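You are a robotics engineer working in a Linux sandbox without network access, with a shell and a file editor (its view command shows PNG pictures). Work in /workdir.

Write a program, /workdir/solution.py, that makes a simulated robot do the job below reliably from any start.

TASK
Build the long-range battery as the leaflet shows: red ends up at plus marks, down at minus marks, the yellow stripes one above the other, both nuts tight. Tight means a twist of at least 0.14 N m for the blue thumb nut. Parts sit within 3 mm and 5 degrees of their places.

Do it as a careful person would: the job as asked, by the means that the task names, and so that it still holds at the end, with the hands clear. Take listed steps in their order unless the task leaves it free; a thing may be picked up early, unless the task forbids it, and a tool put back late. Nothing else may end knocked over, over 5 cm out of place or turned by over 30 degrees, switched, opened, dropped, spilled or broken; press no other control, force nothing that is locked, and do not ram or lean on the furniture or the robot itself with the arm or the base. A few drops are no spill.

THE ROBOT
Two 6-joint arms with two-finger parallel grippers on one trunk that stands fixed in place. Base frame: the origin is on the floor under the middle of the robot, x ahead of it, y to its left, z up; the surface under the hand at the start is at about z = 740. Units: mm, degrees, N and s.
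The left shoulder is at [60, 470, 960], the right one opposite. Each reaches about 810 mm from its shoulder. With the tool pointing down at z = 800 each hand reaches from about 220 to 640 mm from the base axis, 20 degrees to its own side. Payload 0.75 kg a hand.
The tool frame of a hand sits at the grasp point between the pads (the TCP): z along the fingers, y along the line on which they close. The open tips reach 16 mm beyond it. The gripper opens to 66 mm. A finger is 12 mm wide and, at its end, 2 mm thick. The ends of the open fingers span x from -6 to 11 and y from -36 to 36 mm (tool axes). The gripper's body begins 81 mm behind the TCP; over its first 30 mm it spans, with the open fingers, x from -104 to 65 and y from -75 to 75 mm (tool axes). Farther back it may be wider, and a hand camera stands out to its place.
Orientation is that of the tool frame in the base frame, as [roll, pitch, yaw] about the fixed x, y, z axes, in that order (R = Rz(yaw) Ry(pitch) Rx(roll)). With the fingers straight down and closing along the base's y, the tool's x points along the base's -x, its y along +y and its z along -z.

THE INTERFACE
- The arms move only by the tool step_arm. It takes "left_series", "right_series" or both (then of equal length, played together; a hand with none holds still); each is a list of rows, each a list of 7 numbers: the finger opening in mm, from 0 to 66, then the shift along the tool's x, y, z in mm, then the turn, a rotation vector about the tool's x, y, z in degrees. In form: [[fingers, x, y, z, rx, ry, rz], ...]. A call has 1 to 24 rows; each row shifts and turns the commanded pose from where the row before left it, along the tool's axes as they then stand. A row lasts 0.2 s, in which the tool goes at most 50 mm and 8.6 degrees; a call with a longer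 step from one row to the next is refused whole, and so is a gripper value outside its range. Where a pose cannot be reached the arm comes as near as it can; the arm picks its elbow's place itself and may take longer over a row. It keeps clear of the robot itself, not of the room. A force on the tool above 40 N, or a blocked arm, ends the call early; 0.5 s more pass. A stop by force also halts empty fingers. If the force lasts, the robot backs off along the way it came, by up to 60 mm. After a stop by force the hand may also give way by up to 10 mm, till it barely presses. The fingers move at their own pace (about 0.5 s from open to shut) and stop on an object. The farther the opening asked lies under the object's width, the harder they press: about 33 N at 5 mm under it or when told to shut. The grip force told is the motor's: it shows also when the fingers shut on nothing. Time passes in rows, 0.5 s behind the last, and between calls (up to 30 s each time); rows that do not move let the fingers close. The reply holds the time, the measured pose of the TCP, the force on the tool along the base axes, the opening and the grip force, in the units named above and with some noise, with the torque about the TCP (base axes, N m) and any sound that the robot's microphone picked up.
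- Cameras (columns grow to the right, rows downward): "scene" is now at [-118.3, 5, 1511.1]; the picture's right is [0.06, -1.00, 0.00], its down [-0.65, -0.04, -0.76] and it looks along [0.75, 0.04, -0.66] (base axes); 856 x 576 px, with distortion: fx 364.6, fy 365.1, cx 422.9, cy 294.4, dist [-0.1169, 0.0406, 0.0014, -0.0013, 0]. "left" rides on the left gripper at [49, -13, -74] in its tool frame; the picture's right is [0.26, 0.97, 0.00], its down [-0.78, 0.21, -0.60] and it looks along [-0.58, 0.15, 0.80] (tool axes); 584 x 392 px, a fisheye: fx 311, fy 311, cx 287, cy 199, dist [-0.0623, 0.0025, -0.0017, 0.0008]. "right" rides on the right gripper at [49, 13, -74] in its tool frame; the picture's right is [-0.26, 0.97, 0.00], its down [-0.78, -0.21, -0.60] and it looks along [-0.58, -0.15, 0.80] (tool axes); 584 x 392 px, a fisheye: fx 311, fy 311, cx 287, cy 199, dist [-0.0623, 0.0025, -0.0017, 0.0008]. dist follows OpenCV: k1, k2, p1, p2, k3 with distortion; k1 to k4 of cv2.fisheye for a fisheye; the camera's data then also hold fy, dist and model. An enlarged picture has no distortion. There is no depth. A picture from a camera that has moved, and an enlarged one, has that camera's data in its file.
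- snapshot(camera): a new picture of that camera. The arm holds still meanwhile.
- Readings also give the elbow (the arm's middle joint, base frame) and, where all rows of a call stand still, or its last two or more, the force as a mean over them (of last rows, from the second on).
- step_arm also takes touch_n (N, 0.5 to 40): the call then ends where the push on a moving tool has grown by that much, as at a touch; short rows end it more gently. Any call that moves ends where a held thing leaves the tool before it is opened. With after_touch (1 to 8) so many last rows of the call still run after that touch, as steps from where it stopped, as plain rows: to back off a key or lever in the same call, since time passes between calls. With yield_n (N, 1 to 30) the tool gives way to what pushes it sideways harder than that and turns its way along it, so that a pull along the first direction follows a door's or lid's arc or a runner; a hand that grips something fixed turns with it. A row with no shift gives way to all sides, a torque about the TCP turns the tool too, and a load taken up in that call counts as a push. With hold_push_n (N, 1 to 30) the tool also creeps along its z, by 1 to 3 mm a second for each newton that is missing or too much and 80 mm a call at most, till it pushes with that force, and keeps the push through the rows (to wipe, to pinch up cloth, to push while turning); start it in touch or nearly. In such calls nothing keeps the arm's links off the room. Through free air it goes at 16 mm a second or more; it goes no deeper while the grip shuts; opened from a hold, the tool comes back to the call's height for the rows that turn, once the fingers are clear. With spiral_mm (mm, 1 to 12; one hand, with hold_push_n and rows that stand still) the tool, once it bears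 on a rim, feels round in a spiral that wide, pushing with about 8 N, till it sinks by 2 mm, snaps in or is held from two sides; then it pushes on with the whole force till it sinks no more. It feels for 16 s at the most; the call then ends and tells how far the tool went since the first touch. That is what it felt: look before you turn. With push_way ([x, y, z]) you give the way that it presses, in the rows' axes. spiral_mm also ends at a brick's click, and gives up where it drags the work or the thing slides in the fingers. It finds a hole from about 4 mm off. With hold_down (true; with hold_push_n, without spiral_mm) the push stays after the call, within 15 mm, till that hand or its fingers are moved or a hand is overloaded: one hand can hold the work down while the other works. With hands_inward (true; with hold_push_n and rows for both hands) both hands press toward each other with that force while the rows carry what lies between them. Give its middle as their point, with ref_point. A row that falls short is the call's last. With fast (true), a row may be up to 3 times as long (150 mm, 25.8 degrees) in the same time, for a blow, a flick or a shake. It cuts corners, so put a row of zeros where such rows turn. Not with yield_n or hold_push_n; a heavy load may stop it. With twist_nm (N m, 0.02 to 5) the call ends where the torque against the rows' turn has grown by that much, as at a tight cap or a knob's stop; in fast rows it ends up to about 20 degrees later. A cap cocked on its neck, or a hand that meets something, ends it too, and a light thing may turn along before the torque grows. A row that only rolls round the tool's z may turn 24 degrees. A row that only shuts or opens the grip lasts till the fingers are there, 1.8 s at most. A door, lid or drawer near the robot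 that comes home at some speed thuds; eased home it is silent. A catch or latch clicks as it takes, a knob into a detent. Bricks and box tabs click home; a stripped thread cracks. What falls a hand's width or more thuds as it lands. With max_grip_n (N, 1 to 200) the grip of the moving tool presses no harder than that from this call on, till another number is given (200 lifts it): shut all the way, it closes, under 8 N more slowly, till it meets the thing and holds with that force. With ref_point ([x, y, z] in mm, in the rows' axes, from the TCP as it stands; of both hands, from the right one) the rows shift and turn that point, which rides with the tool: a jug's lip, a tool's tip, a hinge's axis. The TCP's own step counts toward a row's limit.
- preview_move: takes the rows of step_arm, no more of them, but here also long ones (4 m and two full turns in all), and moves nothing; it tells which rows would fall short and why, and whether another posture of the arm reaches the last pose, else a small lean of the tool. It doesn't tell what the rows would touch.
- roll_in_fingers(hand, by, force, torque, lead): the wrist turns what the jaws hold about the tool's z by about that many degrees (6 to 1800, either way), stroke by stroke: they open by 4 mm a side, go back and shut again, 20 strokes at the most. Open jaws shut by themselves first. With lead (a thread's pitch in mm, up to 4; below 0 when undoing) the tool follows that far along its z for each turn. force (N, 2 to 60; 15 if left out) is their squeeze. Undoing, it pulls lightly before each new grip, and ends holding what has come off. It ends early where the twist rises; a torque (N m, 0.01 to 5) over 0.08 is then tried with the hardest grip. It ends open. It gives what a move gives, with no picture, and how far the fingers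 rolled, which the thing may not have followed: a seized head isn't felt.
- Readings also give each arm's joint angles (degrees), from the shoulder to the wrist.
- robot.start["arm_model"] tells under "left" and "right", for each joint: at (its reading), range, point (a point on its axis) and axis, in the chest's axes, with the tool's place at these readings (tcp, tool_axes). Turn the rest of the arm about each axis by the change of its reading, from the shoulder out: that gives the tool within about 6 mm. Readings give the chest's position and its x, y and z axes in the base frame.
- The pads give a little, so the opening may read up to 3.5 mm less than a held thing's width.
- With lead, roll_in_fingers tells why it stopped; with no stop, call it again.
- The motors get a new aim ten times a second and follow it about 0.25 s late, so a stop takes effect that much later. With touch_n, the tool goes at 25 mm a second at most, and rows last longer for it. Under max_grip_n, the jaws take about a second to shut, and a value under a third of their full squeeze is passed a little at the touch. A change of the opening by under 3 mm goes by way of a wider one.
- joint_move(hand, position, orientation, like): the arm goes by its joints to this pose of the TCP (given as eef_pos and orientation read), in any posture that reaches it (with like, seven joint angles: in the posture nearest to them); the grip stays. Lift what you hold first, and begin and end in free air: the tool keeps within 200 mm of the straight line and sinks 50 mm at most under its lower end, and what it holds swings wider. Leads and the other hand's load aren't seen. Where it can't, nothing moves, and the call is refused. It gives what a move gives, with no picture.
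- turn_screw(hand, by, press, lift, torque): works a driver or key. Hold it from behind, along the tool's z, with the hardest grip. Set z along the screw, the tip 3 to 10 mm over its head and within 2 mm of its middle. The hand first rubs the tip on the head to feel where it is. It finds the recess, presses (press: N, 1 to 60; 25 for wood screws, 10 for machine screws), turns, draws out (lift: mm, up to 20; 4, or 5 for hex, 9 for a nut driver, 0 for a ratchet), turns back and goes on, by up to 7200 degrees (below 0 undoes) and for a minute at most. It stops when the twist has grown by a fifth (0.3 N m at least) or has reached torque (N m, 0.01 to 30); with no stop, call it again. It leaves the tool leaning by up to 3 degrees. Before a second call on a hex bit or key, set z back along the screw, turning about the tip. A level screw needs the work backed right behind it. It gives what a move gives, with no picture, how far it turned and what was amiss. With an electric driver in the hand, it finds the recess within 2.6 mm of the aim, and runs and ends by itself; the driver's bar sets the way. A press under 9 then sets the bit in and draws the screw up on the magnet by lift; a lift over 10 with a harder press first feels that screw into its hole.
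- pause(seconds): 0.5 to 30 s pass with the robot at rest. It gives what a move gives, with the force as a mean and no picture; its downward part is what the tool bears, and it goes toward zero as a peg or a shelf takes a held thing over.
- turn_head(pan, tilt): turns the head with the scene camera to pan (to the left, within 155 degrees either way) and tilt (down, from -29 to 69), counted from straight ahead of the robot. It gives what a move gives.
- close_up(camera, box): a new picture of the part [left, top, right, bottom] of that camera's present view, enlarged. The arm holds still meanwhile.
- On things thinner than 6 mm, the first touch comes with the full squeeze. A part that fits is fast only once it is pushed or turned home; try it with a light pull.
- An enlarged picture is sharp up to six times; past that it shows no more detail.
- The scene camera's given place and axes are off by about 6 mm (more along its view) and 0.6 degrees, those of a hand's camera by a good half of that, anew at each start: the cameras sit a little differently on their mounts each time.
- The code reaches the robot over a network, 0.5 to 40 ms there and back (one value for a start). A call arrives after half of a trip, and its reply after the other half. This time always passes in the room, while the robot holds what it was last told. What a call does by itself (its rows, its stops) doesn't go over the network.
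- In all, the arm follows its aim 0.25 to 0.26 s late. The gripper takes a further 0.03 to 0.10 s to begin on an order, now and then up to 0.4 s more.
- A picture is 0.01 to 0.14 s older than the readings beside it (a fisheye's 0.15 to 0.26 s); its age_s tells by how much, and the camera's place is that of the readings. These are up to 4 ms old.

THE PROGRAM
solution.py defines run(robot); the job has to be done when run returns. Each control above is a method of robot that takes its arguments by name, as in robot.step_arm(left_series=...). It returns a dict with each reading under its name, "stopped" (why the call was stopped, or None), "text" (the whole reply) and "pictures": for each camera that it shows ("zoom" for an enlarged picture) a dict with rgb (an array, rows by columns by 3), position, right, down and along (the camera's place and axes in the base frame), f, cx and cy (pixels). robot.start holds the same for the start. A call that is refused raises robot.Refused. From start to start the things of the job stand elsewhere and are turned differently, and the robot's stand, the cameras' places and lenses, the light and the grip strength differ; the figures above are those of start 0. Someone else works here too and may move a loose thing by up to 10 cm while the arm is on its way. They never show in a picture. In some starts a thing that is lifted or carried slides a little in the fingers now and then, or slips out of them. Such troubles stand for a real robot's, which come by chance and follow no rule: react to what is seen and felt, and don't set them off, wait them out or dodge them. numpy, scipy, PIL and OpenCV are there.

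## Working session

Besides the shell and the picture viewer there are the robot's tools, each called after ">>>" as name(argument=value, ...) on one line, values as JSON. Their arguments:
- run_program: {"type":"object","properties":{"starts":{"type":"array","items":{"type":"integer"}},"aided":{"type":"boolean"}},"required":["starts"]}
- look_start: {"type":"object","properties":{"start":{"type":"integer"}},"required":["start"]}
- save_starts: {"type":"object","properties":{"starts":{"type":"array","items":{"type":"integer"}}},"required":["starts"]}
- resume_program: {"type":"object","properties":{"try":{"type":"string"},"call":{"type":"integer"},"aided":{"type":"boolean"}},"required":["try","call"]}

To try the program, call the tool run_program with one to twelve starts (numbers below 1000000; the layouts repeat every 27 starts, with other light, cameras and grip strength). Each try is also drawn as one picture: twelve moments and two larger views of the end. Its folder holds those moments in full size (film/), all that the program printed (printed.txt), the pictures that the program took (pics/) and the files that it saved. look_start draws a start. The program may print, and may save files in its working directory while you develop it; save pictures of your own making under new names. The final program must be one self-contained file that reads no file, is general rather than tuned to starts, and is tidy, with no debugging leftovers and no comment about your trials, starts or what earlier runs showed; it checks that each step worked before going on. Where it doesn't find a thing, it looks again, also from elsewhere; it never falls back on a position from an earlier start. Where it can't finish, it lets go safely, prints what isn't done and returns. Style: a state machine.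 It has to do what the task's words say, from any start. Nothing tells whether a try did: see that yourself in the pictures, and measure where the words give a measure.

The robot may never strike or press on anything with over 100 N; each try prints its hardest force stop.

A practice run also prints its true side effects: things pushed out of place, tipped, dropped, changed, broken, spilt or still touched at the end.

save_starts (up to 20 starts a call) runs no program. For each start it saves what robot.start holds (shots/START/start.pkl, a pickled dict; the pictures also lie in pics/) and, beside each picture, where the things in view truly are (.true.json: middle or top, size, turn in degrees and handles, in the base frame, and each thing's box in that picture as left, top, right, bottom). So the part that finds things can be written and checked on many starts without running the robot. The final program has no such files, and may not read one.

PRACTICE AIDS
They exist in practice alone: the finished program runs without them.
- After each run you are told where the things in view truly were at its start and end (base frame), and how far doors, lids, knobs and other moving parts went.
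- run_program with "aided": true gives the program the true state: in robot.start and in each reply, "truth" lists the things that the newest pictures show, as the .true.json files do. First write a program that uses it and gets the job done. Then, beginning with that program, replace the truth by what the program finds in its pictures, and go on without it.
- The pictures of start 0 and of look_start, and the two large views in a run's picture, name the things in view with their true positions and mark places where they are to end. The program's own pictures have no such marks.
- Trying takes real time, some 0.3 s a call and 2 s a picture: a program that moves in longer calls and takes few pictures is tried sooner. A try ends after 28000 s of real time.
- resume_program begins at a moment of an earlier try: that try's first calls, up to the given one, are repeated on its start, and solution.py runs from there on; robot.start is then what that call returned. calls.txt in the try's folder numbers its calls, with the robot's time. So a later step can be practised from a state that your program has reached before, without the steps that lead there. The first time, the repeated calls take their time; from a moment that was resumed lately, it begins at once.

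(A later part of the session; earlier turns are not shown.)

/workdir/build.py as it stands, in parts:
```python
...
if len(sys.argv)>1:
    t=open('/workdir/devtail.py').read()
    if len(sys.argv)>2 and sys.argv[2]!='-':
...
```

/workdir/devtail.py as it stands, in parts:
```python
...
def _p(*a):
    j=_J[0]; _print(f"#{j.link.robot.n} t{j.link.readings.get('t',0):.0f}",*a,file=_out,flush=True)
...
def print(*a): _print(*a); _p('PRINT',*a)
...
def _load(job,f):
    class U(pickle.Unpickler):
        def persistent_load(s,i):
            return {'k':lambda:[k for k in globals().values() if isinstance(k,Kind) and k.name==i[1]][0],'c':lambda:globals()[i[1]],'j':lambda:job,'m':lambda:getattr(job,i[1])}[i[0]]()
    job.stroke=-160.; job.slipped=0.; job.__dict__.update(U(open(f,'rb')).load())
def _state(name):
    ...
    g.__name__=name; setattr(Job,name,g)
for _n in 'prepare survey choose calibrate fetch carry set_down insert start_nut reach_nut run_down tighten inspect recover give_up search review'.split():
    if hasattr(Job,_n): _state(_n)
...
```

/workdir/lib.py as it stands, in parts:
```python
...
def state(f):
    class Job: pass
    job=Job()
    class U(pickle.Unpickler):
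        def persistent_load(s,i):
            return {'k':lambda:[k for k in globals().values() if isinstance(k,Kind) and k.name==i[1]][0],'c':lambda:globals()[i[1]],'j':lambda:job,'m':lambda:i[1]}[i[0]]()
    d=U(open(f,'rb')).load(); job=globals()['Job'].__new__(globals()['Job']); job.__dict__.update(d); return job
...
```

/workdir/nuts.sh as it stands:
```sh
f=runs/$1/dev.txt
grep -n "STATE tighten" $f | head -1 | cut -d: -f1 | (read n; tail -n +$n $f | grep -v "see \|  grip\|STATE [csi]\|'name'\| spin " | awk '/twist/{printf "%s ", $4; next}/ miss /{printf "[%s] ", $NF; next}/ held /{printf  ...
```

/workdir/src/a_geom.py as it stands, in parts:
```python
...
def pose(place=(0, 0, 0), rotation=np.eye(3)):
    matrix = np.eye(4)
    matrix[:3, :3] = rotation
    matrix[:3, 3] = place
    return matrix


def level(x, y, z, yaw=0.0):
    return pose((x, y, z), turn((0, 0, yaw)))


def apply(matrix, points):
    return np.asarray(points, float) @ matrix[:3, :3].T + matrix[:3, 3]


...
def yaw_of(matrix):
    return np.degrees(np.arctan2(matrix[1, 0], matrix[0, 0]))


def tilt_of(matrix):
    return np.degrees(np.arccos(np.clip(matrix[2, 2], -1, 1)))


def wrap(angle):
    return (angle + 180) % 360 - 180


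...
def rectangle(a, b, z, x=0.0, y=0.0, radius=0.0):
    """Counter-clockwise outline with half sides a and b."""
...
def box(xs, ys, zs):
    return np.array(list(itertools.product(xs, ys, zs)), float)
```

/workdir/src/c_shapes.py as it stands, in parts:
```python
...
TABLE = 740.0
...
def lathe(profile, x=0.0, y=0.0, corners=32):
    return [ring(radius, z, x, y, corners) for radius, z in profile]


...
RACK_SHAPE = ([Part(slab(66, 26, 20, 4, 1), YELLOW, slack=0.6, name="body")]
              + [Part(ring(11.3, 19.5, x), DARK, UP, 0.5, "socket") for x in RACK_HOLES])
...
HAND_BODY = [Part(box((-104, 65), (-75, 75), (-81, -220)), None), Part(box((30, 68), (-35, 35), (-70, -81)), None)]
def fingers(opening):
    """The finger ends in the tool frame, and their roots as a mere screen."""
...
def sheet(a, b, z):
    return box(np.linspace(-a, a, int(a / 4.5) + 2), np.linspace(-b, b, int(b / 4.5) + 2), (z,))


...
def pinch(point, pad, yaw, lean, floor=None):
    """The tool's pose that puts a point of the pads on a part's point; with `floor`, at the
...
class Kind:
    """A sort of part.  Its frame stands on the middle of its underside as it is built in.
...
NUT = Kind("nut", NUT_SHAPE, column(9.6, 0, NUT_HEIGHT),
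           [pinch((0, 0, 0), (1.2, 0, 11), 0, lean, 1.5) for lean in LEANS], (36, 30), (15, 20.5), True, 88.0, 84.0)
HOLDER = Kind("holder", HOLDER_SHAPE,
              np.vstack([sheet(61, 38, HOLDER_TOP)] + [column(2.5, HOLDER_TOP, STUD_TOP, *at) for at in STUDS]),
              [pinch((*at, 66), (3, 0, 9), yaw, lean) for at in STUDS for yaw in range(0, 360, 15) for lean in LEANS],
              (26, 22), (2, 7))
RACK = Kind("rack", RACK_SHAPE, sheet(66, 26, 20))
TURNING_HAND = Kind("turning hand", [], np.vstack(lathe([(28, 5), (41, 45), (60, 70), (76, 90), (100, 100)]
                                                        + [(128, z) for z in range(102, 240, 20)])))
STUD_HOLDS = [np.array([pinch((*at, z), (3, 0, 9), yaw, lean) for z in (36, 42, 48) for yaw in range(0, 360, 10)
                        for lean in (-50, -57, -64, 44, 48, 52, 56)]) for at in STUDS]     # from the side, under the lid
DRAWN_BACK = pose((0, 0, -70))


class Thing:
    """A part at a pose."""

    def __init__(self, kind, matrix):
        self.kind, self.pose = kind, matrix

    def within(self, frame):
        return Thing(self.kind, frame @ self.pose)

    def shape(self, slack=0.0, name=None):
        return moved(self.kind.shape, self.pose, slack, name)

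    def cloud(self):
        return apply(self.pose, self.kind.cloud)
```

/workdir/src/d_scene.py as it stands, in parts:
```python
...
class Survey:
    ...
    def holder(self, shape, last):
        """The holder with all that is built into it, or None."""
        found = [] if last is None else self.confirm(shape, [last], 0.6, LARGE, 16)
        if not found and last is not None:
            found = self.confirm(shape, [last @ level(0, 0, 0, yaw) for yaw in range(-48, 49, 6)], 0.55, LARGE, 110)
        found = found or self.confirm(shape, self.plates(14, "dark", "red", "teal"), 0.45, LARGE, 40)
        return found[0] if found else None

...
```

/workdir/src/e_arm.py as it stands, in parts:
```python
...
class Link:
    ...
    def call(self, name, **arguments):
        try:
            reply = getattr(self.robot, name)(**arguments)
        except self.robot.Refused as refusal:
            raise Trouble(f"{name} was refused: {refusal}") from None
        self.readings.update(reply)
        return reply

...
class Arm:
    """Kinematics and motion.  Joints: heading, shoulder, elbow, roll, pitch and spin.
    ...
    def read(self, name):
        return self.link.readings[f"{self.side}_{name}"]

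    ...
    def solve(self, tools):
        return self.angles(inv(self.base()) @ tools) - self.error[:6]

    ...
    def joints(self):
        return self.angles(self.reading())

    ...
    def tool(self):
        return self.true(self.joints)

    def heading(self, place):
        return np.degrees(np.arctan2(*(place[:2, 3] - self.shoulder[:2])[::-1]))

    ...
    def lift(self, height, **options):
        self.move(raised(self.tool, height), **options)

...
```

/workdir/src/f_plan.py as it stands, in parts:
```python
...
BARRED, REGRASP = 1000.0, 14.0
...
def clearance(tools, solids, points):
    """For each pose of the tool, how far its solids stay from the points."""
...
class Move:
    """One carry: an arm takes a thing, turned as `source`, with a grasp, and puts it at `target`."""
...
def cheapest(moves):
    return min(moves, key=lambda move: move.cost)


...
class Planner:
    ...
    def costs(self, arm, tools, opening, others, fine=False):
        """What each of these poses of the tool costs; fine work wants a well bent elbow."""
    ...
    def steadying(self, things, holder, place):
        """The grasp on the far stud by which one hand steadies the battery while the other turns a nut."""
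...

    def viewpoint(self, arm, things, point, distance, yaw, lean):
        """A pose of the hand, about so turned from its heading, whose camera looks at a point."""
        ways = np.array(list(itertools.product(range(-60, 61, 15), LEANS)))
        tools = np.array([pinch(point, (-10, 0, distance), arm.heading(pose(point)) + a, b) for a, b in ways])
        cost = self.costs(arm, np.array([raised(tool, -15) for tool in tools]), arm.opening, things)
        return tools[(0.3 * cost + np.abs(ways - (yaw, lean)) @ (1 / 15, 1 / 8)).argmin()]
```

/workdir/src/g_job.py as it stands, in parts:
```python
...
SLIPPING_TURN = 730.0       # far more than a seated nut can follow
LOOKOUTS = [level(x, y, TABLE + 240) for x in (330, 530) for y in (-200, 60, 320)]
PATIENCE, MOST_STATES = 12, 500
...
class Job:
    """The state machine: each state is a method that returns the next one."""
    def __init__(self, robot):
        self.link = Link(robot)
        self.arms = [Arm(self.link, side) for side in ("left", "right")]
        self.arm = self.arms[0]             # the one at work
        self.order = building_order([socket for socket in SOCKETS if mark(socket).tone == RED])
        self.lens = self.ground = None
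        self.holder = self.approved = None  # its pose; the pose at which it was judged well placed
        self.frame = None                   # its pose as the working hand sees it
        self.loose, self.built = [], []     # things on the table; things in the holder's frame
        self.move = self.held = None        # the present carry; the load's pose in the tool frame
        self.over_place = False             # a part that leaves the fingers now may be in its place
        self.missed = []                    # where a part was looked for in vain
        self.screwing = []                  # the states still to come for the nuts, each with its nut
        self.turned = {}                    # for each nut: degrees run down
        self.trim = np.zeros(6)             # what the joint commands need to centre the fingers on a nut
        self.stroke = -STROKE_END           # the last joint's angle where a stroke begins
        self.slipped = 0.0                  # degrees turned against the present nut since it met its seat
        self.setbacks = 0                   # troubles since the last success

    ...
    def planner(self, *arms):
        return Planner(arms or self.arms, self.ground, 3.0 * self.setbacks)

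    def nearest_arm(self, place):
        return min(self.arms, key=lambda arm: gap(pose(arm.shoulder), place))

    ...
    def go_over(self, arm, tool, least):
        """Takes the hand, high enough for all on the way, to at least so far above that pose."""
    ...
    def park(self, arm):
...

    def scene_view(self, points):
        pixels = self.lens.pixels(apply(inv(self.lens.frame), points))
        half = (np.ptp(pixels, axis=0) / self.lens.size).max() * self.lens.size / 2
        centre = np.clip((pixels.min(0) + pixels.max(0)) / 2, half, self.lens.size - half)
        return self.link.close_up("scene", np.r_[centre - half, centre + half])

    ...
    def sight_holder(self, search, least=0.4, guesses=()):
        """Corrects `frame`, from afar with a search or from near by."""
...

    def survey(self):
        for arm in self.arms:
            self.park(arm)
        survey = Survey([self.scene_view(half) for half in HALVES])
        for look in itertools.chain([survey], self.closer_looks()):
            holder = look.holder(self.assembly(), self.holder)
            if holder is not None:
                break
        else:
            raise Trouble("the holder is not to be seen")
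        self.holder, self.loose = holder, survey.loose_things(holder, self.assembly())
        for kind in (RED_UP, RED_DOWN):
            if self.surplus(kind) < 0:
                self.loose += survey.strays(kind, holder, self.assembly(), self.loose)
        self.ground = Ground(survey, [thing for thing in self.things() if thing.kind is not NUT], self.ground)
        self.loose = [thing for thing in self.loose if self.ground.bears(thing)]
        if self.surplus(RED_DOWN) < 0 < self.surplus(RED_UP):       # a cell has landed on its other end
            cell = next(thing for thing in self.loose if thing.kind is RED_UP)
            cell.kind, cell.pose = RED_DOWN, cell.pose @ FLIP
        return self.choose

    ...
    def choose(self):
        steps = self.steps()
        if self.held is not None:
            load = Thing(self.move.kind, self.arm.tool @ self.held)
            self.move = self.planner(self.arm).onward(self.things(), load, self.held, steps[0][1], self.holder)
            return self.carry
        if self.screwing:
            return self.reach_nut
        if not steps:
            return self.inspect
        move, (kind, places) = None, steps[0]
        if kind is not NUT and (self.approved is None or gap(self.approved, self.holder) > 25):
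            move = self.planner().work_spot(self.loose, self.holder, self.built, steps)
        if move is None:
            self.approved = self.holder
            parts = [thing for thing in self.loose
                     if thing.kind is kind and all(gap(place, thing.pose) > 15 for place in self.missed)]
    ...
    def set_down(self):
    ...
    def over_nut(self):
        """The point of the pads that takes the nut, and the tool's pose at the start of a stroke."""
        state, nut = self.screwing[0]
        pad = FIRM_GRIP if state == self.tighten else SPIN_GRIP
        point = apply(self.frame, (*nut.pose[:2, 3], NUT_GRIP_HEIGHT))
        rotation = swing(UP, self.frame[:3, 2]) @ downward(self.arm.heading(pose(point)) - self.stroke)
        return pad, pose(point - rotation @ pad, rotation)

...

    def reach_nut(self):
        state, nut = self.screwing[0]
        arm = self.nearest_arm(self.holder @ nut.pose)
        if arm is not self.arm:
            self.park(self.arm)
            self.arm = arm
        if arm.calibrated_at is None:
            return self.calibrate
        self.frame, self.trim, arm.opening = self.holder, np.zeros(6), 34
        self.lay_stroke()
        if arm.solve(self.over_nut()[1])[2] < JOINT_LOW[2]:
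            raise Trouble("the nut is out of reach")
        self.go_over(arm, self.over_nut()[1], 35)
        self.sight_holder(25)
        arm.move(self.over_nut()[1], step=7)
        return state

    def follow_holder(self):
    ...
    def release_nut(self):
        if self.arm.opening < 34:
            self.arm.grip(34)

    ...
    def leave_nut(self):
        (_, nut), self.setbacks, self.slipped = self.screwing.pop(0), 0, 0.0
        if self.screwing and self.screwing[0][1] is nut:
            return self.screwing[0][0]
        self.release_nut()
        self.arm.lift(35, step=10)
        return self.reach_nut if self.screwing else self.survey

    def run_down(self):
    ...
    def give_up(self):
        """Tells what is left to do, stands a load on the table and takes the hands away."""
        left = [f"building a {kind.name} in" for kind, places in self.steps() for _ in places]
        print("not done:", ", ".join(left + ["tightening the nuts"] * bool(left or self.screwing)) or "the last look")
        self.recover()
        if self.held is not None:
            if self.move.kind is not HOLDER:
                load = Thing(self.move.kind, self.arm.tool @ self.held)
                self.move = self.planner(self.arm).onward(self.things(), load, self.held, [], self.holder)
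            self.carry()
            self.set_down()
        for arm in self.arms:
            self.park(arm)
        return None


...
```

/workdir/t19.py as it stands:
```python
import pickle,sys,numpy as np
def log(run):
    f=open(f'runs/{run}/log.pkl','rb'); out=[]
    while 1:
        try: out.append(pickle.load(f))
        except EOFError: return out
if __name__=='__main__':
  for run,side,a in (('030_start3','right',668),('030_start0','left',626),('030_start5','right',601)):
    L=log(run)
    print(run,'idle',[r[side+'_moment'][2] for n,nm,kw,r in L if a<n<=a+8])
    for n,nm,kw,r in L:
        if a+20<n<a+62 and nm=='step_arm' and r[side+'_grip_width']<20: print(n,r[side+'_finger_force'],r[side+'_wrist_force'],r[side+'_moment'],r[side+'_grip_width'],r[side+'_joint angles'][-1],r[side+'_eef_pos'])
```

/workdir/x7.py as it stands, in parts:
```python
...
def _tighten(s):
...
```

View /tmp/h.png

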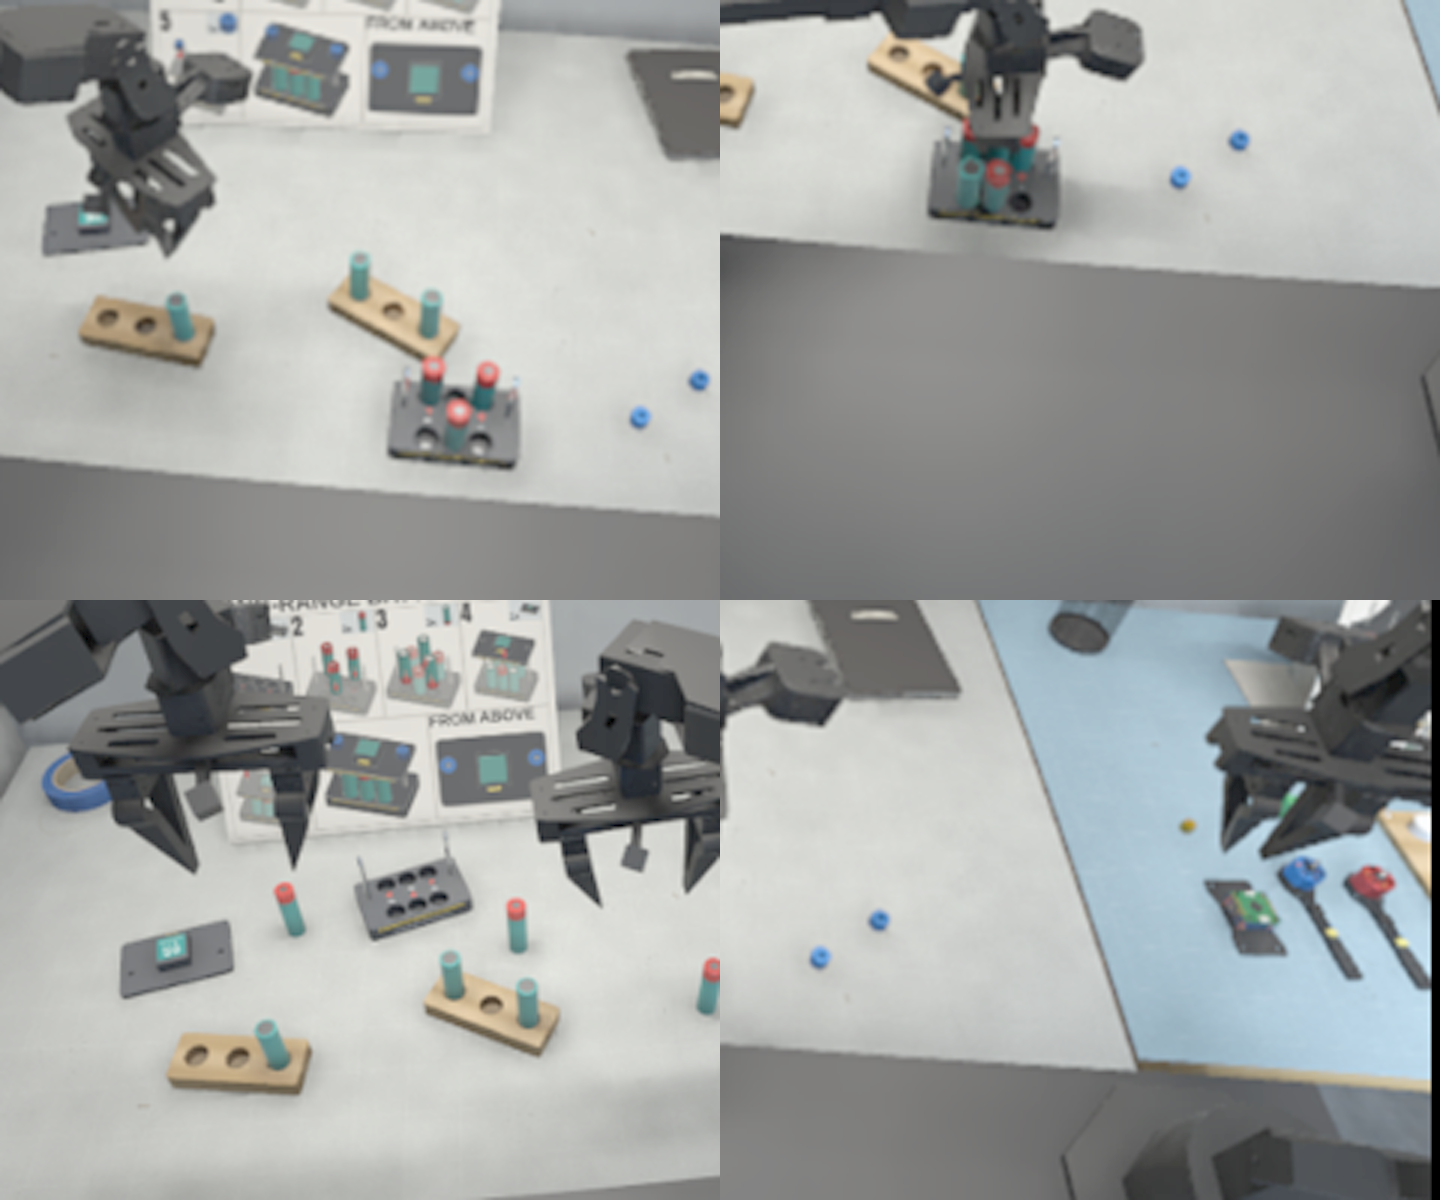

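```bash
cd /workdir; cp src_046/*.py src/; python3 - <<'E'
p='src/c_shapes.py'; s=open(p).read()
s=s.replace('''RACK = Kind("rack", RACK_SHAPE, sheet(66, 26, 20))
''','''RACK = Kind("rack", RACK_SHAPE, sheet(66, 26, 20))
TURNING_HAND = Kind("turning hand", [], np.vstack(lathe([(28, 5), (41, 45), (60, 70), (70, 90), (85, 100)]
                                                        + [(110, z) for z in range(102, 240, 20)])))
CHOCKS = np.array([pinch((-47, 47, 11), (3.4, 0, 16), yaw, lean) @ level(0, 0, 0, spin) for lean in (35, 45, 55)
                   for yaw in range(-120, 31, 10) for spin in range(0, 360, 30)])
CHOCK_OPENING, DRAWN_BACK = 6, pose((0, 0, -50))
''')
open(p,'w').write(s)
p='src/f_plan.py'; s=open(p).read()
s=s.replace('''    def viewpoint(self''','''    def steadying(self, loose, holder, place):
        """The move that stands one hand's fingertips in the way of the battery's far end, which
        swings round when the other hand tightens a nut."""
        nut, moves = holder @ place, []
        outline = np.vstack([rectangle(a, b, z) for z in range(0, 100, 5) for a, b in
                             [(61, b) for b in range(0, 39, 5)] + [(a, 38) for a in range(1, 62, 5)]])
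        chocks = CHOCKS[clearance(CHOCKS, fingers(CHOCK_OPENING) + HAND_BODY, outline) > 2]
        chocks = level(0, 0, 0, 180 * (place[0, 3] < 0)) @ chocks
        others = loose + [Thing(TURNING_HAND, nut)]
        for helper, turner in itertools.permutations(self.arms):
            tools = holder @ chocks
            across = ((tools @ pose((0, 0, -200)))[:, 1, 3] - nut[1, 3]) * np.sign(helper.shoulder[1]) < 60
            cost = self.costs(helper, tools, CHOCK_OPENING, others) + BARRED * across
            cost += self.costs(helper, tools @ DRAWN_BACK, CHOCK_OPENING, others) / 2
            cost += self.costs(turner, pinch(nut[:3, 3], (0, 0, 20), turner.heading(nut), 0)[None], 34, [], True)
            moves.append(Move(cost.min(), helper, HOLDER, chocks[cost.argmin()], holder, holder, None))
        return cheapest(moves)

    def viewpoint(self''')
open(p,'w').write(s)
E
cat > t33.py <<'E'
from lib import *
import time
for d in sorted(glob.glob('runs/04[0456]_*'))+sorted(glob.glob('runs/03[07]_*')):
    fs=sorted(glob.glob(d+'/s*_tighten.pkl'))
    if not fs: continue
    j=state(fs[0])
    for nut in [t for t in j.built if t.kind is NUT]:
        t=time.time(); m=j.planner().steadying(j.loose,j.holder,nut.pose); tool=j.holder@m.grasp; t=time.time()-t
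        other=[a for a in j.arms if a is not m.arm][0]; n=j.holder@nut.pose
        room=clearance(tool[None],fingers(6)+HAND_BODY,np.vstack([t.cloud() for t in j.loose]))[0]
        room2=clearance(tool[None],fingers(6)+HAND_BODY,Thing(TURNING_HAND,n).cloud())[0]
        low=apply(tool,np.vstack([p.points for p in HAND_BODY]))[:,2].min()-TABLE
        print(d[5:],j.holder[:2,3].round(),round(yaw_of(j.holder)),nut.pose[0,3],m.arm.side,round(m.cost),m.arm.solve(tool).round(),'lean',round(180-tilt_of(tool)),'camup %.1f'%tool[2,0],'dir',round(np.degrees(np.arctan2(-m.grasp[1,2],-m.grasp[0,2]))),'room %.0f %.0f %.0f'%(room,room2,low),'elbow',other.solve(pinch(n[:3,3],(0,0,12),0,0))[2].round(),'%.1fs'%t)
E
python3 t33.py
```

```text
Traceback (most recent call last):
  File "/workdir/t33.py", line 8, in <module>
    t=time.time(); m=j.planner().steadying(j.loose,j.holder,nut.pose); tool=j.holder@m.grasp; t=time.time()-t
                     ~~~~~~~~~~~~~~~~~~~~~^^^^^^^^^^^^^^^^^^^^^^^^^^^
  File "/workdir/src/f_plan.py", line 232, in steadying
    moves.append(Move(cost.min(), helper, HOLDER, chocks[cost.argmin()], holder, holder, None))
                      ~~~~~~~~^^
ValueError: zero-size array to reduction operation minimum which has no identity
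```

```bash
cd /workdir; sed -i 's/for yaw in range(-120, 31, 10)/for yaw in range(70, 191, 10)/' src/c_shapes.py; python3 t33.py
```

```text
040_start10 [331. -38.] -1 -49.0 right 6 [35. 61. 65. 37. 67. 31.] lean 35 camup 0.5 dir -40 room 15 16 15 elbow 45.0 0.2s
040_start10 [331. -38.] -1 49.0 left 15 [-71.  48.  95.  75.  18.  55.] lean 35 camup 0.5 dir 140 room 99 14 15 elbow 51.0 0.1s
040_start8 [292. -26.] 87 -49.0 left 4 [-45.  66.  55. -38.  69.  26.] lean 35 camup 0.0 dir -50 room 18 23 45 elbow 82.0 0.1s
040_start8 [292. -26.] 87 49.0 right 10 [ 82.  44. 105. -69.  34. -86.] lean 35 camup 0.5 dir 110 room 106 15 15 elbow 67.0 0.1s
040_start9 [287.   2.] 92 -49.0 left 4 [-42.  66.  57. -34.  75.  31.] lean 35 camup 0.0 dir -60 room 18 16 45 elbow 74.0 0.1s
040_start9 [287.   2.] 92 49.0 right 10 [ 79.  44. 103. -67.  32. -90.] lean 35 camup 0.5 dir 110 room 97 15 15 elbow 73.0 0.1s
044_start0 [306. 148.] 69 49.0 right 5 [ 84.  70.  48. -41.  55. -92.] lean 35 camup 0.6 dir 130 room 88 22 29 elbow 104.0 0.1s
044_start0 [306. 148.] 69 -49.0 left 2034 [-35.  63.  62. -21.  84. -55.] lean 35 camup 0.5 dir -70 room 4 24 15 elbow 0.0 0.1s
044_start11 [332. -47.] 159 -49.0 left 17 [-55.  48.  95. -77.  15.   5.] lean 35 camup 0.0 dir -60 room 17 16 45 elbow 64.0 0.1s
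044_start11 [332. -47.] 159 49.0 right 10 [34. 52. 85. 47. 53. 29.] lean 35 camup 0.5 dir 140 room 71 14 15 elbow 42.0 0.1s
044_start12 [269.  -0.] 93 -49.0 left 4 [-44.  61.  67. -35.  65.  33.] lean 35 camup 0.0 dir -60 room 19 16 45 elbow 75.0 0.1s
044_start12 [269.  -0.] 93 49.0 right 9 [ 79.  45. 102. -62.  32. -95.] lean 35 camup 0.5 dir 110 room 83 15 15 elbow 79.0 0.1s
044_start13 [333. -46.] 178 49.0 right 9 [38. 57. 75. 39. 56. 33.] lean 35 camup 0.5 dir 130 room 22 17 15 elbow 42.0 0.1s
044_start13 [333. -46.] 178 -49.0 left 12 [ -55.   47.   96.  -73.   22. -110.] lean 35 camup 0.5 dir -90 room 104 16 15 elbow 59.0 0.1s
044_start14 [331.  11.] 129 -49.0 left 6 [-41.  50.  91. -59.  39.  26.] lean 35 camup 0.0 dir -60 room 18 16 45 elbow 60.0 0.1s
044_start14 [331.  11.] 129 49.0 right 12 [ 48.  45. 101.  74.  22.  40.] lean 35 camup 0.5 dir 140 room 29 14 15 elbow 70.0 0.1s
044_start15 [308.  58.] -96 49.0 left 4 [-35.  61.  67. -39.  68. -57.] lean 35 camup 0.6 dir 130 room 16 22 29 elbow 49.0 0.1s
044_start15 [308.  58.] -96 -49.0 right 5 [ 78.  60.  69. -39.  59. -95.] lean 35 camup 0.5 dir -90 room 94 16 15 elbow 82.0 0.1s
044_start16 [273. -16.] 78 -49.0 left 19 [-44.  68.  51. -38.  73. -60.] lean 35 camup 0.6 dir -50 room 7 33 29 elbow 82.0 0.1s
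044_start16 [273. -16.] 78 49.0 right 7 [ 84.  45. 102. -62.  34. -87.] lean 35 camup 0.5 dir 120 room 122 18 15 elbow 72.0 0.1s
044_start2 [280.  37.] -100 49.0 left 10 [-39.  63.  63. -40.  73.  41.] lean 35 camup 0.0 dir 130 room 18 12 45 elbow 67.0 0.1s
044_start2 [280.  37.] -100 -49.0 right 5 [ 86.  58.  74. -42.  58. -89.] lean 35 camup 0.5 dir -90 room 99 16 15 elbow 80.0 0.1s
044_start5 [296. -50.] -93 -49.0 right 7 [ 81.  46. 101. -59.  46. -82.] lean 35 camup 0.5 dir -90 room 122 16 15 elbow 50.0 0.1s
044_start5 [296. -50.] -93 49.0 left 5 [ -48.   68.   52.  -36.   66. -102.] lean 35 camup 0.5 dir 140 room 19 14 15 elbow 84.0 0.1s
044_start6 [282. -46.] 92 -49.0 left 4 [-46.  66.  56. -39.  68.  22.] lean 35 camup 0.0 dir -50 room 42 23 45 elbow 88.0 0.1s
044_start6 [282. -46.] 92 49.0 right 11 [ 79.  40. 113. -77.  31. -80.] lean 35 camup 0.5 dir 110 room 98 15 15 elbow 61.0 0.1s
044_start8 [294. -24.] 87 -49.0 left 4 [-44.  66.  56. -38.  69.  26.] lean 35 camup 0.0 dir -50 room 18 23 45 elbow 81.0 0.1s
044_start8 [294. -24.] 87 49.0 right 10 [ 81.  44. 105. -70.  34. -87.] lean 35 camup 0.5 dir 110 room 103 15 15 elbow 67.0 0.1s
045_start8 [294. -23.] 87 -49.0 left 4 [-44.  66.  56. -38.  69.  26.] lean 35 camup 0.0 dir -50 room 20 23 45 elbow 81.0 0.1s
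045_start8 [294. -23.] 87 49.0 right 10 [ 82.  44. 104. -69.  35. -87.] lean 35 camup 0.5 dir 110 room 101 15 15 elbow 68.0 0.1s
046_start7 [323. -55.] 76 49.0 right 9 [ 77.  43. 106. -73.  33. -87.] lean 35 camup 0.5 dir 120 room 123 18 15 elbow 50.0 0.1s
046_start7 [323. -55.] 76 -49.0 left 31 [-44.  75.  37. -37.  75. -16.] lean 35 camup 0.3 dir -30 room 40 7 21 elbow 83.0 0.1s
030_start0 [306. 138.] -101 -49.0 right 5 [ 83.  66.  57. -44.  50.   1.] lean 35 camup 0.0 dir -60 room 76 16 45 elbow 100.0 0.1s
030_start0 [306. 138.] -101 49.0 left 2030 [-35.  62.  64. -22.  83. -55.] lean 35 camup 0.5 dir 100 room 6 10 15 elbow 0.0 0.1s
030_start3 [296.  23.] -94 49.0 left 7 [-40.  61.  66. -38.  69. -56.] lean 35 camup 0.6 dir 130 room 71 22 29 elbow 65.0 0.1s
030_start3 [296.  23.] -94 -49.0 right 7 [ 82.  52.  86. -51.  46. -94.] lean 35 camup 0.5 dir -80 room 101 21 15 elbow 77.0 0.1s
030_start5 [301. -49.] -104 49.0 left 1065 [-44.  75.  42. -44.  73. 113.] lean 45 camup -0.7 dir 150 room -1 16 21 elbow 85.0 0.2s
030_start5 [301. -49.] -104 -49.0 right 8 [ 82.  47.  97. -56.  48. -84.] lean 35 camup 0.5 dir -80 room 70 21 15 elbow 46.0 0.1s
037_start1 [341. 141.] -109 -49.0 right 5 [ 81.  72.  44. -38.  52.  -9.] lean 35 camup 0.0 dir -50 room 71 23 45 elbow 98.0 0.1s
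037_start1 [341. 141.] -109 49.0 left 2009 [-28.  60.  68. -27.  77.  54.] lean 35 camup 0.0 dir 130 room 14 12 45 elbow 0.0 0.1s
037_start3 [295.  17.] -89 49.0 left 4 [-41.  62.  64. -36.  72. -84.] lean 35 camup 0.5 dir 120 room 65 18 15 elbow 66.0 0.1s
037_start3 [295.  17.] -89 -49.0 right 6 [ 82.  52.  87. -50.  48. -91.] lean 35 camup 0.5 dir -90 room 93 16 15 elbow 77.0 0.1s
037_start4 [337.  22.] -122 49.0 left 56 [ -35.   77.   44.  -54.   81. -154.] lean 55 camup -0.0 dir 170 room 2 64 2 elbow 67.0 0.1s
037_start4 [337.  22.] -122 -49.0 right 5 [ 78.  53.  83. -45.  44.  21.] lean 35 camup 0.0 dir -50 room 115 23 45 elbow 59.0 0.1s
```

```bash
cd /workdir; python3 - <<'E'
p='src/c_shapes.py'; s=open(p).read()
a=s.index('TURNING_HAND ='); b=s.index('\n\nclass Thing')
s=s[:a]+'''TURNING_HAND = Kind("turning hand", [], np.vstack(lathe([(28, 5), (41, 45), (60, 70), (70, 90), (85, 100)]
                                                        + [(110, z) for z in range(102, 240, 20)])))
BATTERY_WALLS = np.array([point for point in box(range(-61, 62, 2), range(-38, 39, 2), range(0, 100, 5))
                          if abs(point[0]) == 61 or abs(point[1]) == 38])
CHOCKS = np.array([pinch((-47, 47, 11), (3.4, 0, 16), yaw, lean) @ level(0, 0, 0, spin) for lean in (35, 45, 55)
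                   for yaw in range(70, 191, 10) for spin in range(0, 360, 30)])     # fingertips beside the holder
CHOCK_OPENING, DRAWN_BACK = 6, pose((0, 0, -50))
'''+s[b:]
open(p,'w').write(s)
p='src/f_plan.py'; s=open(p).read()
a=s.index('        outline = np.vstack([rectangle'); b=s.index('        chocks = level(0, 0, 0, 180')
s=s[:a]+"        chocks = CHOCKS[clearance(CHOCKS, fingers(CHOCK_OPENING) + HAND_BODY, BATTERY_WALLS) > 2]\n"+s[b:]
open(p,'w').write(s)
p='src/g_job.py'; s=open(p).read()
def rep(a,b,n=1):
    global s
    assert s.count(a)==n,(a,s.count(a)); s=s.replace(a,b)
rep('''        self.arm = self.arms[0]             # the one at work
''','''        self.arm = self.arms[0]             # the one at work
        self.helper = None                  # the one that steadies the battery
''')
rep('''    def scene_view(self, points):''','''    def park_both(self):
        self.park(self.arm)
        if self.helper is not None:
            helper, self.helper = self.helper, None
            helper.move(helper.tool @ DRAWN_BACK, step=10)
        for arm in self.arms:
            self.park(arm)

    def scene_view(self, points):''')
rep('''    def survey(self):
        for arm in self.arms:
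            self.park(arm)
''','''    def survey(self):
        self.park_both()
''')
rep('''            self.set_down()
        for arm in self.arms:
            self.park(arm)
''','''            self.set_down()
        self.park_both()
''')
rep('''        if self.screwing:
            return self.reach_nut
        if not steps:''','''        if self.screwing:
            return self.steady
        if not steps:''')
rep('''    def reach_nut(self):
        state, nut = self.screwing[0]
        arm = self.nearest_arm(self.holder @ nut.pose)
        if arm is not self.arm:
            self.park(self.arm)
            self.arm = arm
        if arm.calibrated_at is None:
''','''    def steady(self):
        """Where there is room, puts one hand in the way of the battery, lest it turn along with the nut."""
        self.park_both()
        state, nut = self.screwing[0]
        move = self.planner().steadying(self.loose, self.holder, nut.pose)
        if state != self.tighten or move.cost > STRAINED or self.setbacks > 1:
            self.arm = self.nearest_arm(self.holder @ nut.pose)
            return self.reach_nut
        helper, turner = sorted(self.arms, key=lambda arm: arm is not move.arm)
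        for self.arm in (turner, helper):
            if self.arm.calibrated_at is None:
                return self.calibrate
        self.frame, helper.opening = self.holder, CHOCK_OPENING
        self.go_over(helper, self.frame @ move.grasp @ DRAWN_BACK, 60)
        self.sight_holder(25)
        helper.move(self.frame @ move.grasp @ DRAWN_BACK, step=15)
        self.sight_holder(8, 0.0)
        helper.move(self.frame @ move.grasp, step=6)
        self.helper, self.arm = helper, turner
        return self.reach_nut

    def reach_nut(self):
        arm = self.arm
        if arm.calibrated_at is None:
''')
rep('''        arm.move(self.over_nut()[1], step=7)
        return state
''','''        arm.move(self.over_nut()[1], step=7)
        return self.screwing[0][0]
''')
rep('''        (_, nut), self.setbacks, self.slipped = self.screwing.pop(0), 0, 0.0
        if self.screwing and self.screwing[0][1] is nut:
            return self.screwing[0][0]
        self.release_nut()
        self.arm.lift(35, step=10)
        return self.reach_nut if self.screwing else self.survey
''','''        self.screwing, self.setbacks, self.slipped = self.screwing[1:], 0, 0.0
        self.release_nut()
        self.arm.lift(35, step=10)
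        return self.survey
''')
rep('''LOOKOUTS =''','''STRAINED = 32.0             # the cost beyond which no hand steadies the battery
LOOKOUTS =''')
open(p,'w').write(s)
p='devtail.py'; s=open(p).read()
s=s.replace("job.stroke=-160.;","job.helper=None; job.stroke=-160.;").replace("start_nut reach_nut","start_nut steady reach_nut")
open(p,'w').write(s)
E
cat > x9.py <<'E'
def _truth(job,tag):
    a=job.arm; mz=a.read('moment')[2]; F=a.read('wrist_force')
    r=job.link.call('close_up',camera=job.arm.side,box=[230,200,390,240])
    th=r['truth']; th=th['things'] if isinstance(th,dict) and 'things' in th else th
    if isinstance(th,dict): th=[t for v in th.values() for t in (v['things'] if isinstance(v,dict) else v)]
    try:
        h=[t for t in th if t['name'] in('cell holder','contact lid')][0]
        ns=sorted([t for t in th if t['name']=='blue thumb nut'],key=lambda t:norm(np.array(t['centre'][:2])-a.tool[:2,3]))
        _p(tag,f"j6 {a.joints[5]:.1f} err {a.command[5]-a.joints[5]:.2f} Mz",mz,'g',a.read('grip_width'),a.read('finger_force'),h['name'][:4],h['centre'][:2],h['yaw'],'rel',round(wrap(ns[0]['yaw']-h['yaw']),1),ns[0]['centre'][2],'helper',job.helper and (job.helper.tool[:3,3],job.helper.read('wrist_force')))
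    except Exception as e: _p(tag,'no truth',e)
_twist0=Arm.twist
def _twist(s,c):
    r=_twist0(s,c)
    if s.opening==0: _truth(_J[0],'T')
    return r
Arm.twist=_twist
_tighten0=Job.tighten; _first=[True]
def tighten(s):
    if _first[0]:
        _first[0]=False; s.release_nut(); s.arm.lift(35,step=10); return s.survey
    return _tighten0(s)
Job.tighten=tighten
def _stop(s): _p('STOP'); return None
Job.recover=_stop
E
python3 build.py dev runs/045_start8/s0422_tighten.pkl x9.py; python3 t33.py | head -3
```

```text
1980 lines
040_start10 [331. -38.] -1 -49.0 right 6 [35. 61. 65. 37. 67. 31.] lean 35 camup 0.5 dir -40 room 15 16 15 elbow 45.0 0.4s
040_start10 [331. -38.] -1 49.0 left 15 [-71.  48.  95.  75.  18.  55.] lean 35 camup 0.5 dir 140 room 99 14 15 elbow 51.0 0.1s
040_start8 [292. -26.] 87 -49.0 left 4 [-45.  66.  55. -38.  69.  26.] lean 35 camup 0.0 dir -50 room 18 23 45 elbow 82.0 0.1s
```

>>> resume_program(try="045_start8", call=422, aided=true)

```text
start 8: the program ran to its end; ended at 691 s after 46 calls; force stops 0; side effects: none; picture: runs/048_start8/film.png
truly, at the start (base frame, mm): cell holder middle [616.0, 139.0, 784.0], turned 130.0 degrees; teal cell middle [539.0, -209.0, 775.0], turned -26.0 degrees; teal cell middle [424.0, -90.0, 780.0], turned -72.0 degrees; teal cell middle [556.0, 4.0, 775.0], turned 98.0 degrees; teal cell middle [397.0, -11.0, 780.0], turned -72.0 degrees; teal cell middle [270.0, 340.0, 775.0], turned 42.0 degrees; teal cell middle [447.0, 138.0, 780.0], turned -106.0 degrees; contact lid middle [331.0, 495.0, 751.0], turned 175.0 degrees; blue thumb nut middle [676.0, -189.0, 747.0], turned -64.0 degrees; blue thumb nut middle [451.0, -336.0, 747.0], turned 22.0 degrees; cell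 rack middle [458.0, 178.0, 750.0], turned -106.0 degrees; cell rack middle [411.0, -51.0, 750.0], turned -72.0 degrees
truly, at the end (base frame, mm): cell holder middle [294.0, -19.0, 784.0], turned 91.0 degrees; teal cell middle [273.0, -44.0, 779.0], turned 50.0 degrees; teal cell middle [316.0, -44.0, 779.0], turned 155.0 degrees; teal cell middle [316.0, -18.0, 779.0], turned 9.0 degrees; teal cell middle [272.0, -19.0, 779.0], turned -46.0 degrees; teal cell middle [272.0, 6.0, 779.0], turned -28.0 degrees; teal cell middle [316.0, 7.0, 779.0], turned 59.0 degrees; contact lid middle [331.0, 495.0, 751.0], turned 175.0 degrees; blue thumb nut middle [676.0, -189.0, 747.0], turned -64.0 degrees; blue thumb nut middle [451.0, -336.0, 747.0], turned 22.0 degrees; flight stack plate middle [403.0, -698.0, 751.0], turned -87.0 degrees; blue motor arm middle [405.0, -781.0, 760.0], turned 4.0 degrees; cell rack middle [458.0, 178.0, 750.0], turned -107.0 degrees; red motor arm middle [400.0, -853.0, 760.0], turned 2.0 degrees
survey: the holder is not to be seen
```

```bash
cd /workdir; grep -a "STATE tighten" runs/045_start8/dev.txt; wc -l runs/045_start8/calls.txt; head -3 runs/045_start8/calls.txt; python3 - <<'E'
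from t19 import log
L=log('045_start8'); print(len(L)); print([(k,nm,r.get('t')) for k,nm,kw,r in L if 419<=k<=424]); print(L[0][1],L[0][3]['t'])
E
```

```text
#422 t1003 STATE tighten right
#617 t1203 STATE tighten right
1023 runs/045_start8/calls.txt
1 1.7 s joint_move
2 3.0 s step_arm
3 4.1 s pause
769
[(419, 'pause', 997.4), (420, 'close_up', None), (421, 'step_arm', 999.4), (422, 'step_arm', 1003.3), (423, 'step_arm', 1004.7), (424, 'step_arm', 1005.4)]
pause 370.6
```

```bash
cd /workdir; grep -n " 1003.3 s" runs/045_start8/calls.txt
```

```text
676:676 1003.3 s step_arm
```

>>> resume_program(try="045_start8", call=676, aided=true)

```text
start 8: the program ran to its end; ended at 1044 s after 13 calls; force stops 0; side effects: none; picture: runs/049_start8/film.png
truly, at the start (base frame, mm): cell holder middle [616.0, 139.0, 784.0], turned 130.0 degrees; teal cell middle [539.0, -209.0, 775.0], turned -26.0 degrees; teal cell middle [424.0, -90.0, 780.0], turned -72.0 degrees; teal cell middle [556.0, 4.0, 775.0], turned 98.0 degrees; teal cell middle [397.0, -11.0, 780.0], turned -72.0 degrees; teal cell middle [270.0, 340.0, 775.0], turned 42.0 degrees; teal cell middle [447.0, 138.0, 780.0], turned -106.0 degrees; contact lid middle [331.0, 495.0, 751.0], turned 175.0 degrees; blue thumb nut middle [676.0, -189.0, 747.0], turned -64.0 degrees; blue thumb nut middle [451.0, -336.0, 747.0], turned 22.0 degrees; cell rack middle [458.0, 178.0, 750.0], turned -106.0 degrees; cell rack middle [411.0, -51.0, 750.0], turned -72.0 degrees
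truly, at the end (base frame, mm): cell holder middle [289.0, -26.0, 784.0], turned 88.0 degrees; teal cell middle [266.0, -50.0, 779.0], turned 47.0 degrees; teal cell middle [310.0, -51.0, 779.0], turned 152.0 degrees; teal cell middle [310.0, -26.0, 779.0], turned 7.0 degrees; teal cell middle [267.0, -25.0, 779.0], turned -50.0 degrees; teal cell middle [268.0, 0.0, 779.0], turned -31.0 degrees; teal cell middle [312.0, -1.0, 779.0], turned 56.0 degrees; contact lid middle [377.0, -21.0, 760.0], turned 96.0 degrees; blue thumb nut middle [282.0, 24.0, 827.0], turned -3.0 degrees; blue thumb nut middle [278.0, -74.0, 828.0], turned -10.0 degrees; cell rack middle [426.0, -53.0, 750.0], turned -86.0 degrees; cell rack middle [458.0, 178.0, 750.0], turned -107.0 degrees
steady: the holder is not where it was
```

View /workdir/runs/049_start8/film.png

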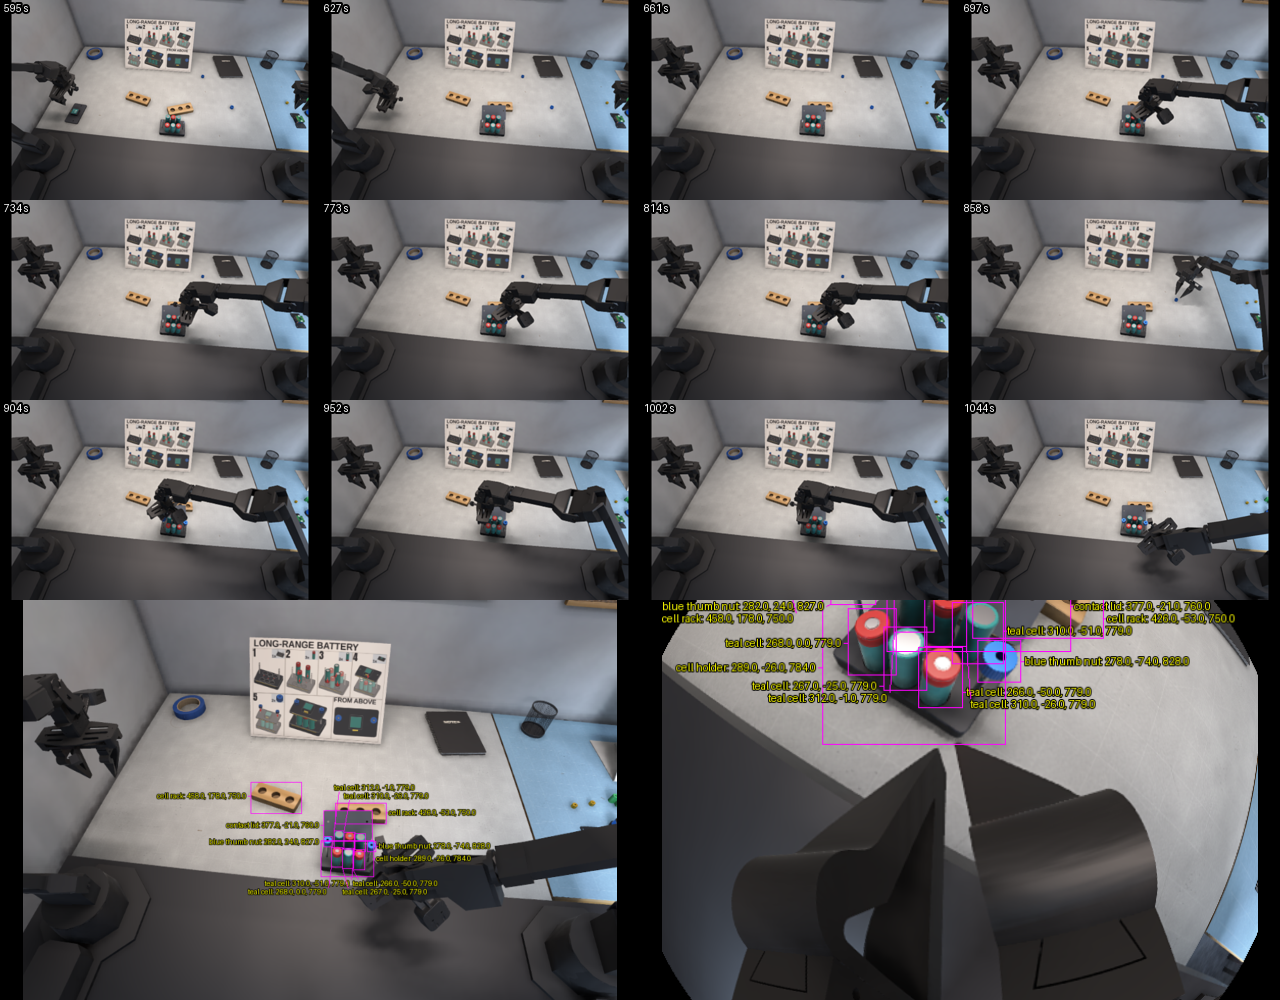

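```bash
cd /workdir; for r in runs/044_*; do echo $r $(grep -a "STATE tighten" $r/dev.txt | tr '\n' ' ') $(grep -a "tightened" $r/dev.txt | awk '{print $1,$(NF-2)}' | tr '\n' ' '); done; bash nuts.sh 044_start13 600 | head -20;  bash nuts.sh 044_start8 600 | head
```

```text
runs/044_start0 #581 t889 STATE tighten left #678 t981 STATE tighten left #670 0.22 #725 0.27
runs/044_start11 #536 t802 STATE tighten right #670 t944 STATE tighten right #661 0.21 #789 0.17
runs/044_start12 #576 t851 STATE tighten right #687 t958 STATE tighten right #679 0.23 #742 0.23
runs/044_start13 #623 t920 STATE tighten right #902 t1186 STATE tighten right #894 0.28 #925 0.15
runs/044_start14 #612 t873 STATE tighten right #867 t1109 STATE tighten right #858 0.21 #901 0.16
runs/044_start15 #578 t851 STATE tighten left #715 t988 STATE tighten left #707 0.22 #801 0.27
runs/044_start16 #517 t798 STATE tighten right #604 t880 STATE tighten right #596 0.22 #656 0.18
runs/044_start2 #733 t1014 STATE tighten left #839 t1117 STATE tighten left #976 t1247 STATE tighten left #1272 t1521 STATE tighten left #1437 t1678 STATE tighten left #1675 t1901 STATE tighten left #1878 t2093 STATE tighten right #1909 t2125 STATE tighten right #1901 0.28 #1951 0.24
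runs/044_start5 #558 t845 STATE tighten right #639 t923 STATE tighten right #631 0.20 #689 0.20
runs/044_start6 #657 t941 STATE tighten right #863 t1138 STATE tighten right #855 0.27 #914 0.23
runs/044_start7
runs/044_start8 #686 t1007 STATE tighten right #866 t1191 STATE tighten right #858 0.14 #908 0.22
#623 t920 STATE tighten right
0.08 0.09 0.05 0.05 0.07 0.07 0.08 0.09 [176.0] [175.9] 0.08 0.07 0.06 0.09 0.11 0.12 [176.7] [176.7] [176.7] 0.14 (176.9) 0.15 (177.0) 0.16 (177.3) 0.16 (177.5) 0.19 (177.9) 0.17 (178.1) [178.3] [178.3] 0.19 (178.5) 0.26 (178.6) [178.6] [178.6] 0.24 (178.6) 0.22 (178.5) 0.35 (178.6) 0.2 (178.8) 0.23 (178.7) 0.24 (176.1) [176.2] [176.1] [176.2] [176.2] [176.2] 0.29 (176.1) 0.15 (176.0) 0.22 (175.7) 0.31 (173.6) 0.17 (174.0) 0.19 (173.2) [173.2] [173.3] [173.3] 0.26 (173.2) 0.2 (173.3) 0.24 (173.3) 0.29 (173.3) [173.3] [173.3] 0.22 (173.3) 0.13 (173.3) 0.23 (173.3) [173.3] 0.29 (173.0) 0.19 (17
#894 t1172 PRINT nut tightened with up to 0.28 N m
#896 t1176 STATE reach_nut right
#902 t1186 STATE tighten right
0.02 0.08 0.07 0.08 0.06 0.08 0.08 0.08 [159.5] 0.21 (159.3) 0.11 (153.4) 0.22 (144.1) 
#925 t1206 PRINT nut tightened with up to 0.15 N m
#932 t1216   holder [329.3 -20.2] 144 [('rack', 575, -170), ('rack', 479, 192)]
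#939 t1230 PRINT the battery is built
#686 t1007 STATE tighten right
0.05 0.08 0.09 0.06 0.09 0.08 0.07 0.07 [87.6] [87.6] [87.5] [87.6] 0.11 0.11 [83.1] [83.0] [83.0] [83.0] 0.17 (81.5) 0.21 (79.4) [79.3] 0.15 (79.5) 0.2 (79.4) [79.4] 0.13 (79.2) 0.18 (79.3) [79.4] 0.12 (79.4) 0.09 (79.4) [79.3] [79.4] 0.15 (79.8) 0.12 (79.8) [79.7] 0.15 (79.8) 0.15 (79.8) [80.0] 0.15 (80.0) 0.18 (80.0) [80.3] 0.12 (80.3) 0.15 (80.4) [80.9] [80.9] [80.8] [80.8] 0.17 (79.3) 
#858 t1178 PRINT nut tightened with up to 0.14 N m
#860 t1182 STATE reach_nut right
#866 t1191 STATE tighten right
0.02 0.06 0.04 0.08 0.08 0.09 0.06 0.02 [79.3] [79.3] 0.18 (78.1) 0.28 (76.7) [76.5] [76.4] 0.22 (73.4) 0.25 (44.7) 
#908 t1228 PRINT nut tightened with up to 0.22 N m
#915 t1238   holder [296.2 -34.8] 45 [('rack', 462, 182), ('rack', 413, -50), ('red-u', 454, -139)]
#922 t1251 PRINT the battery is built
```

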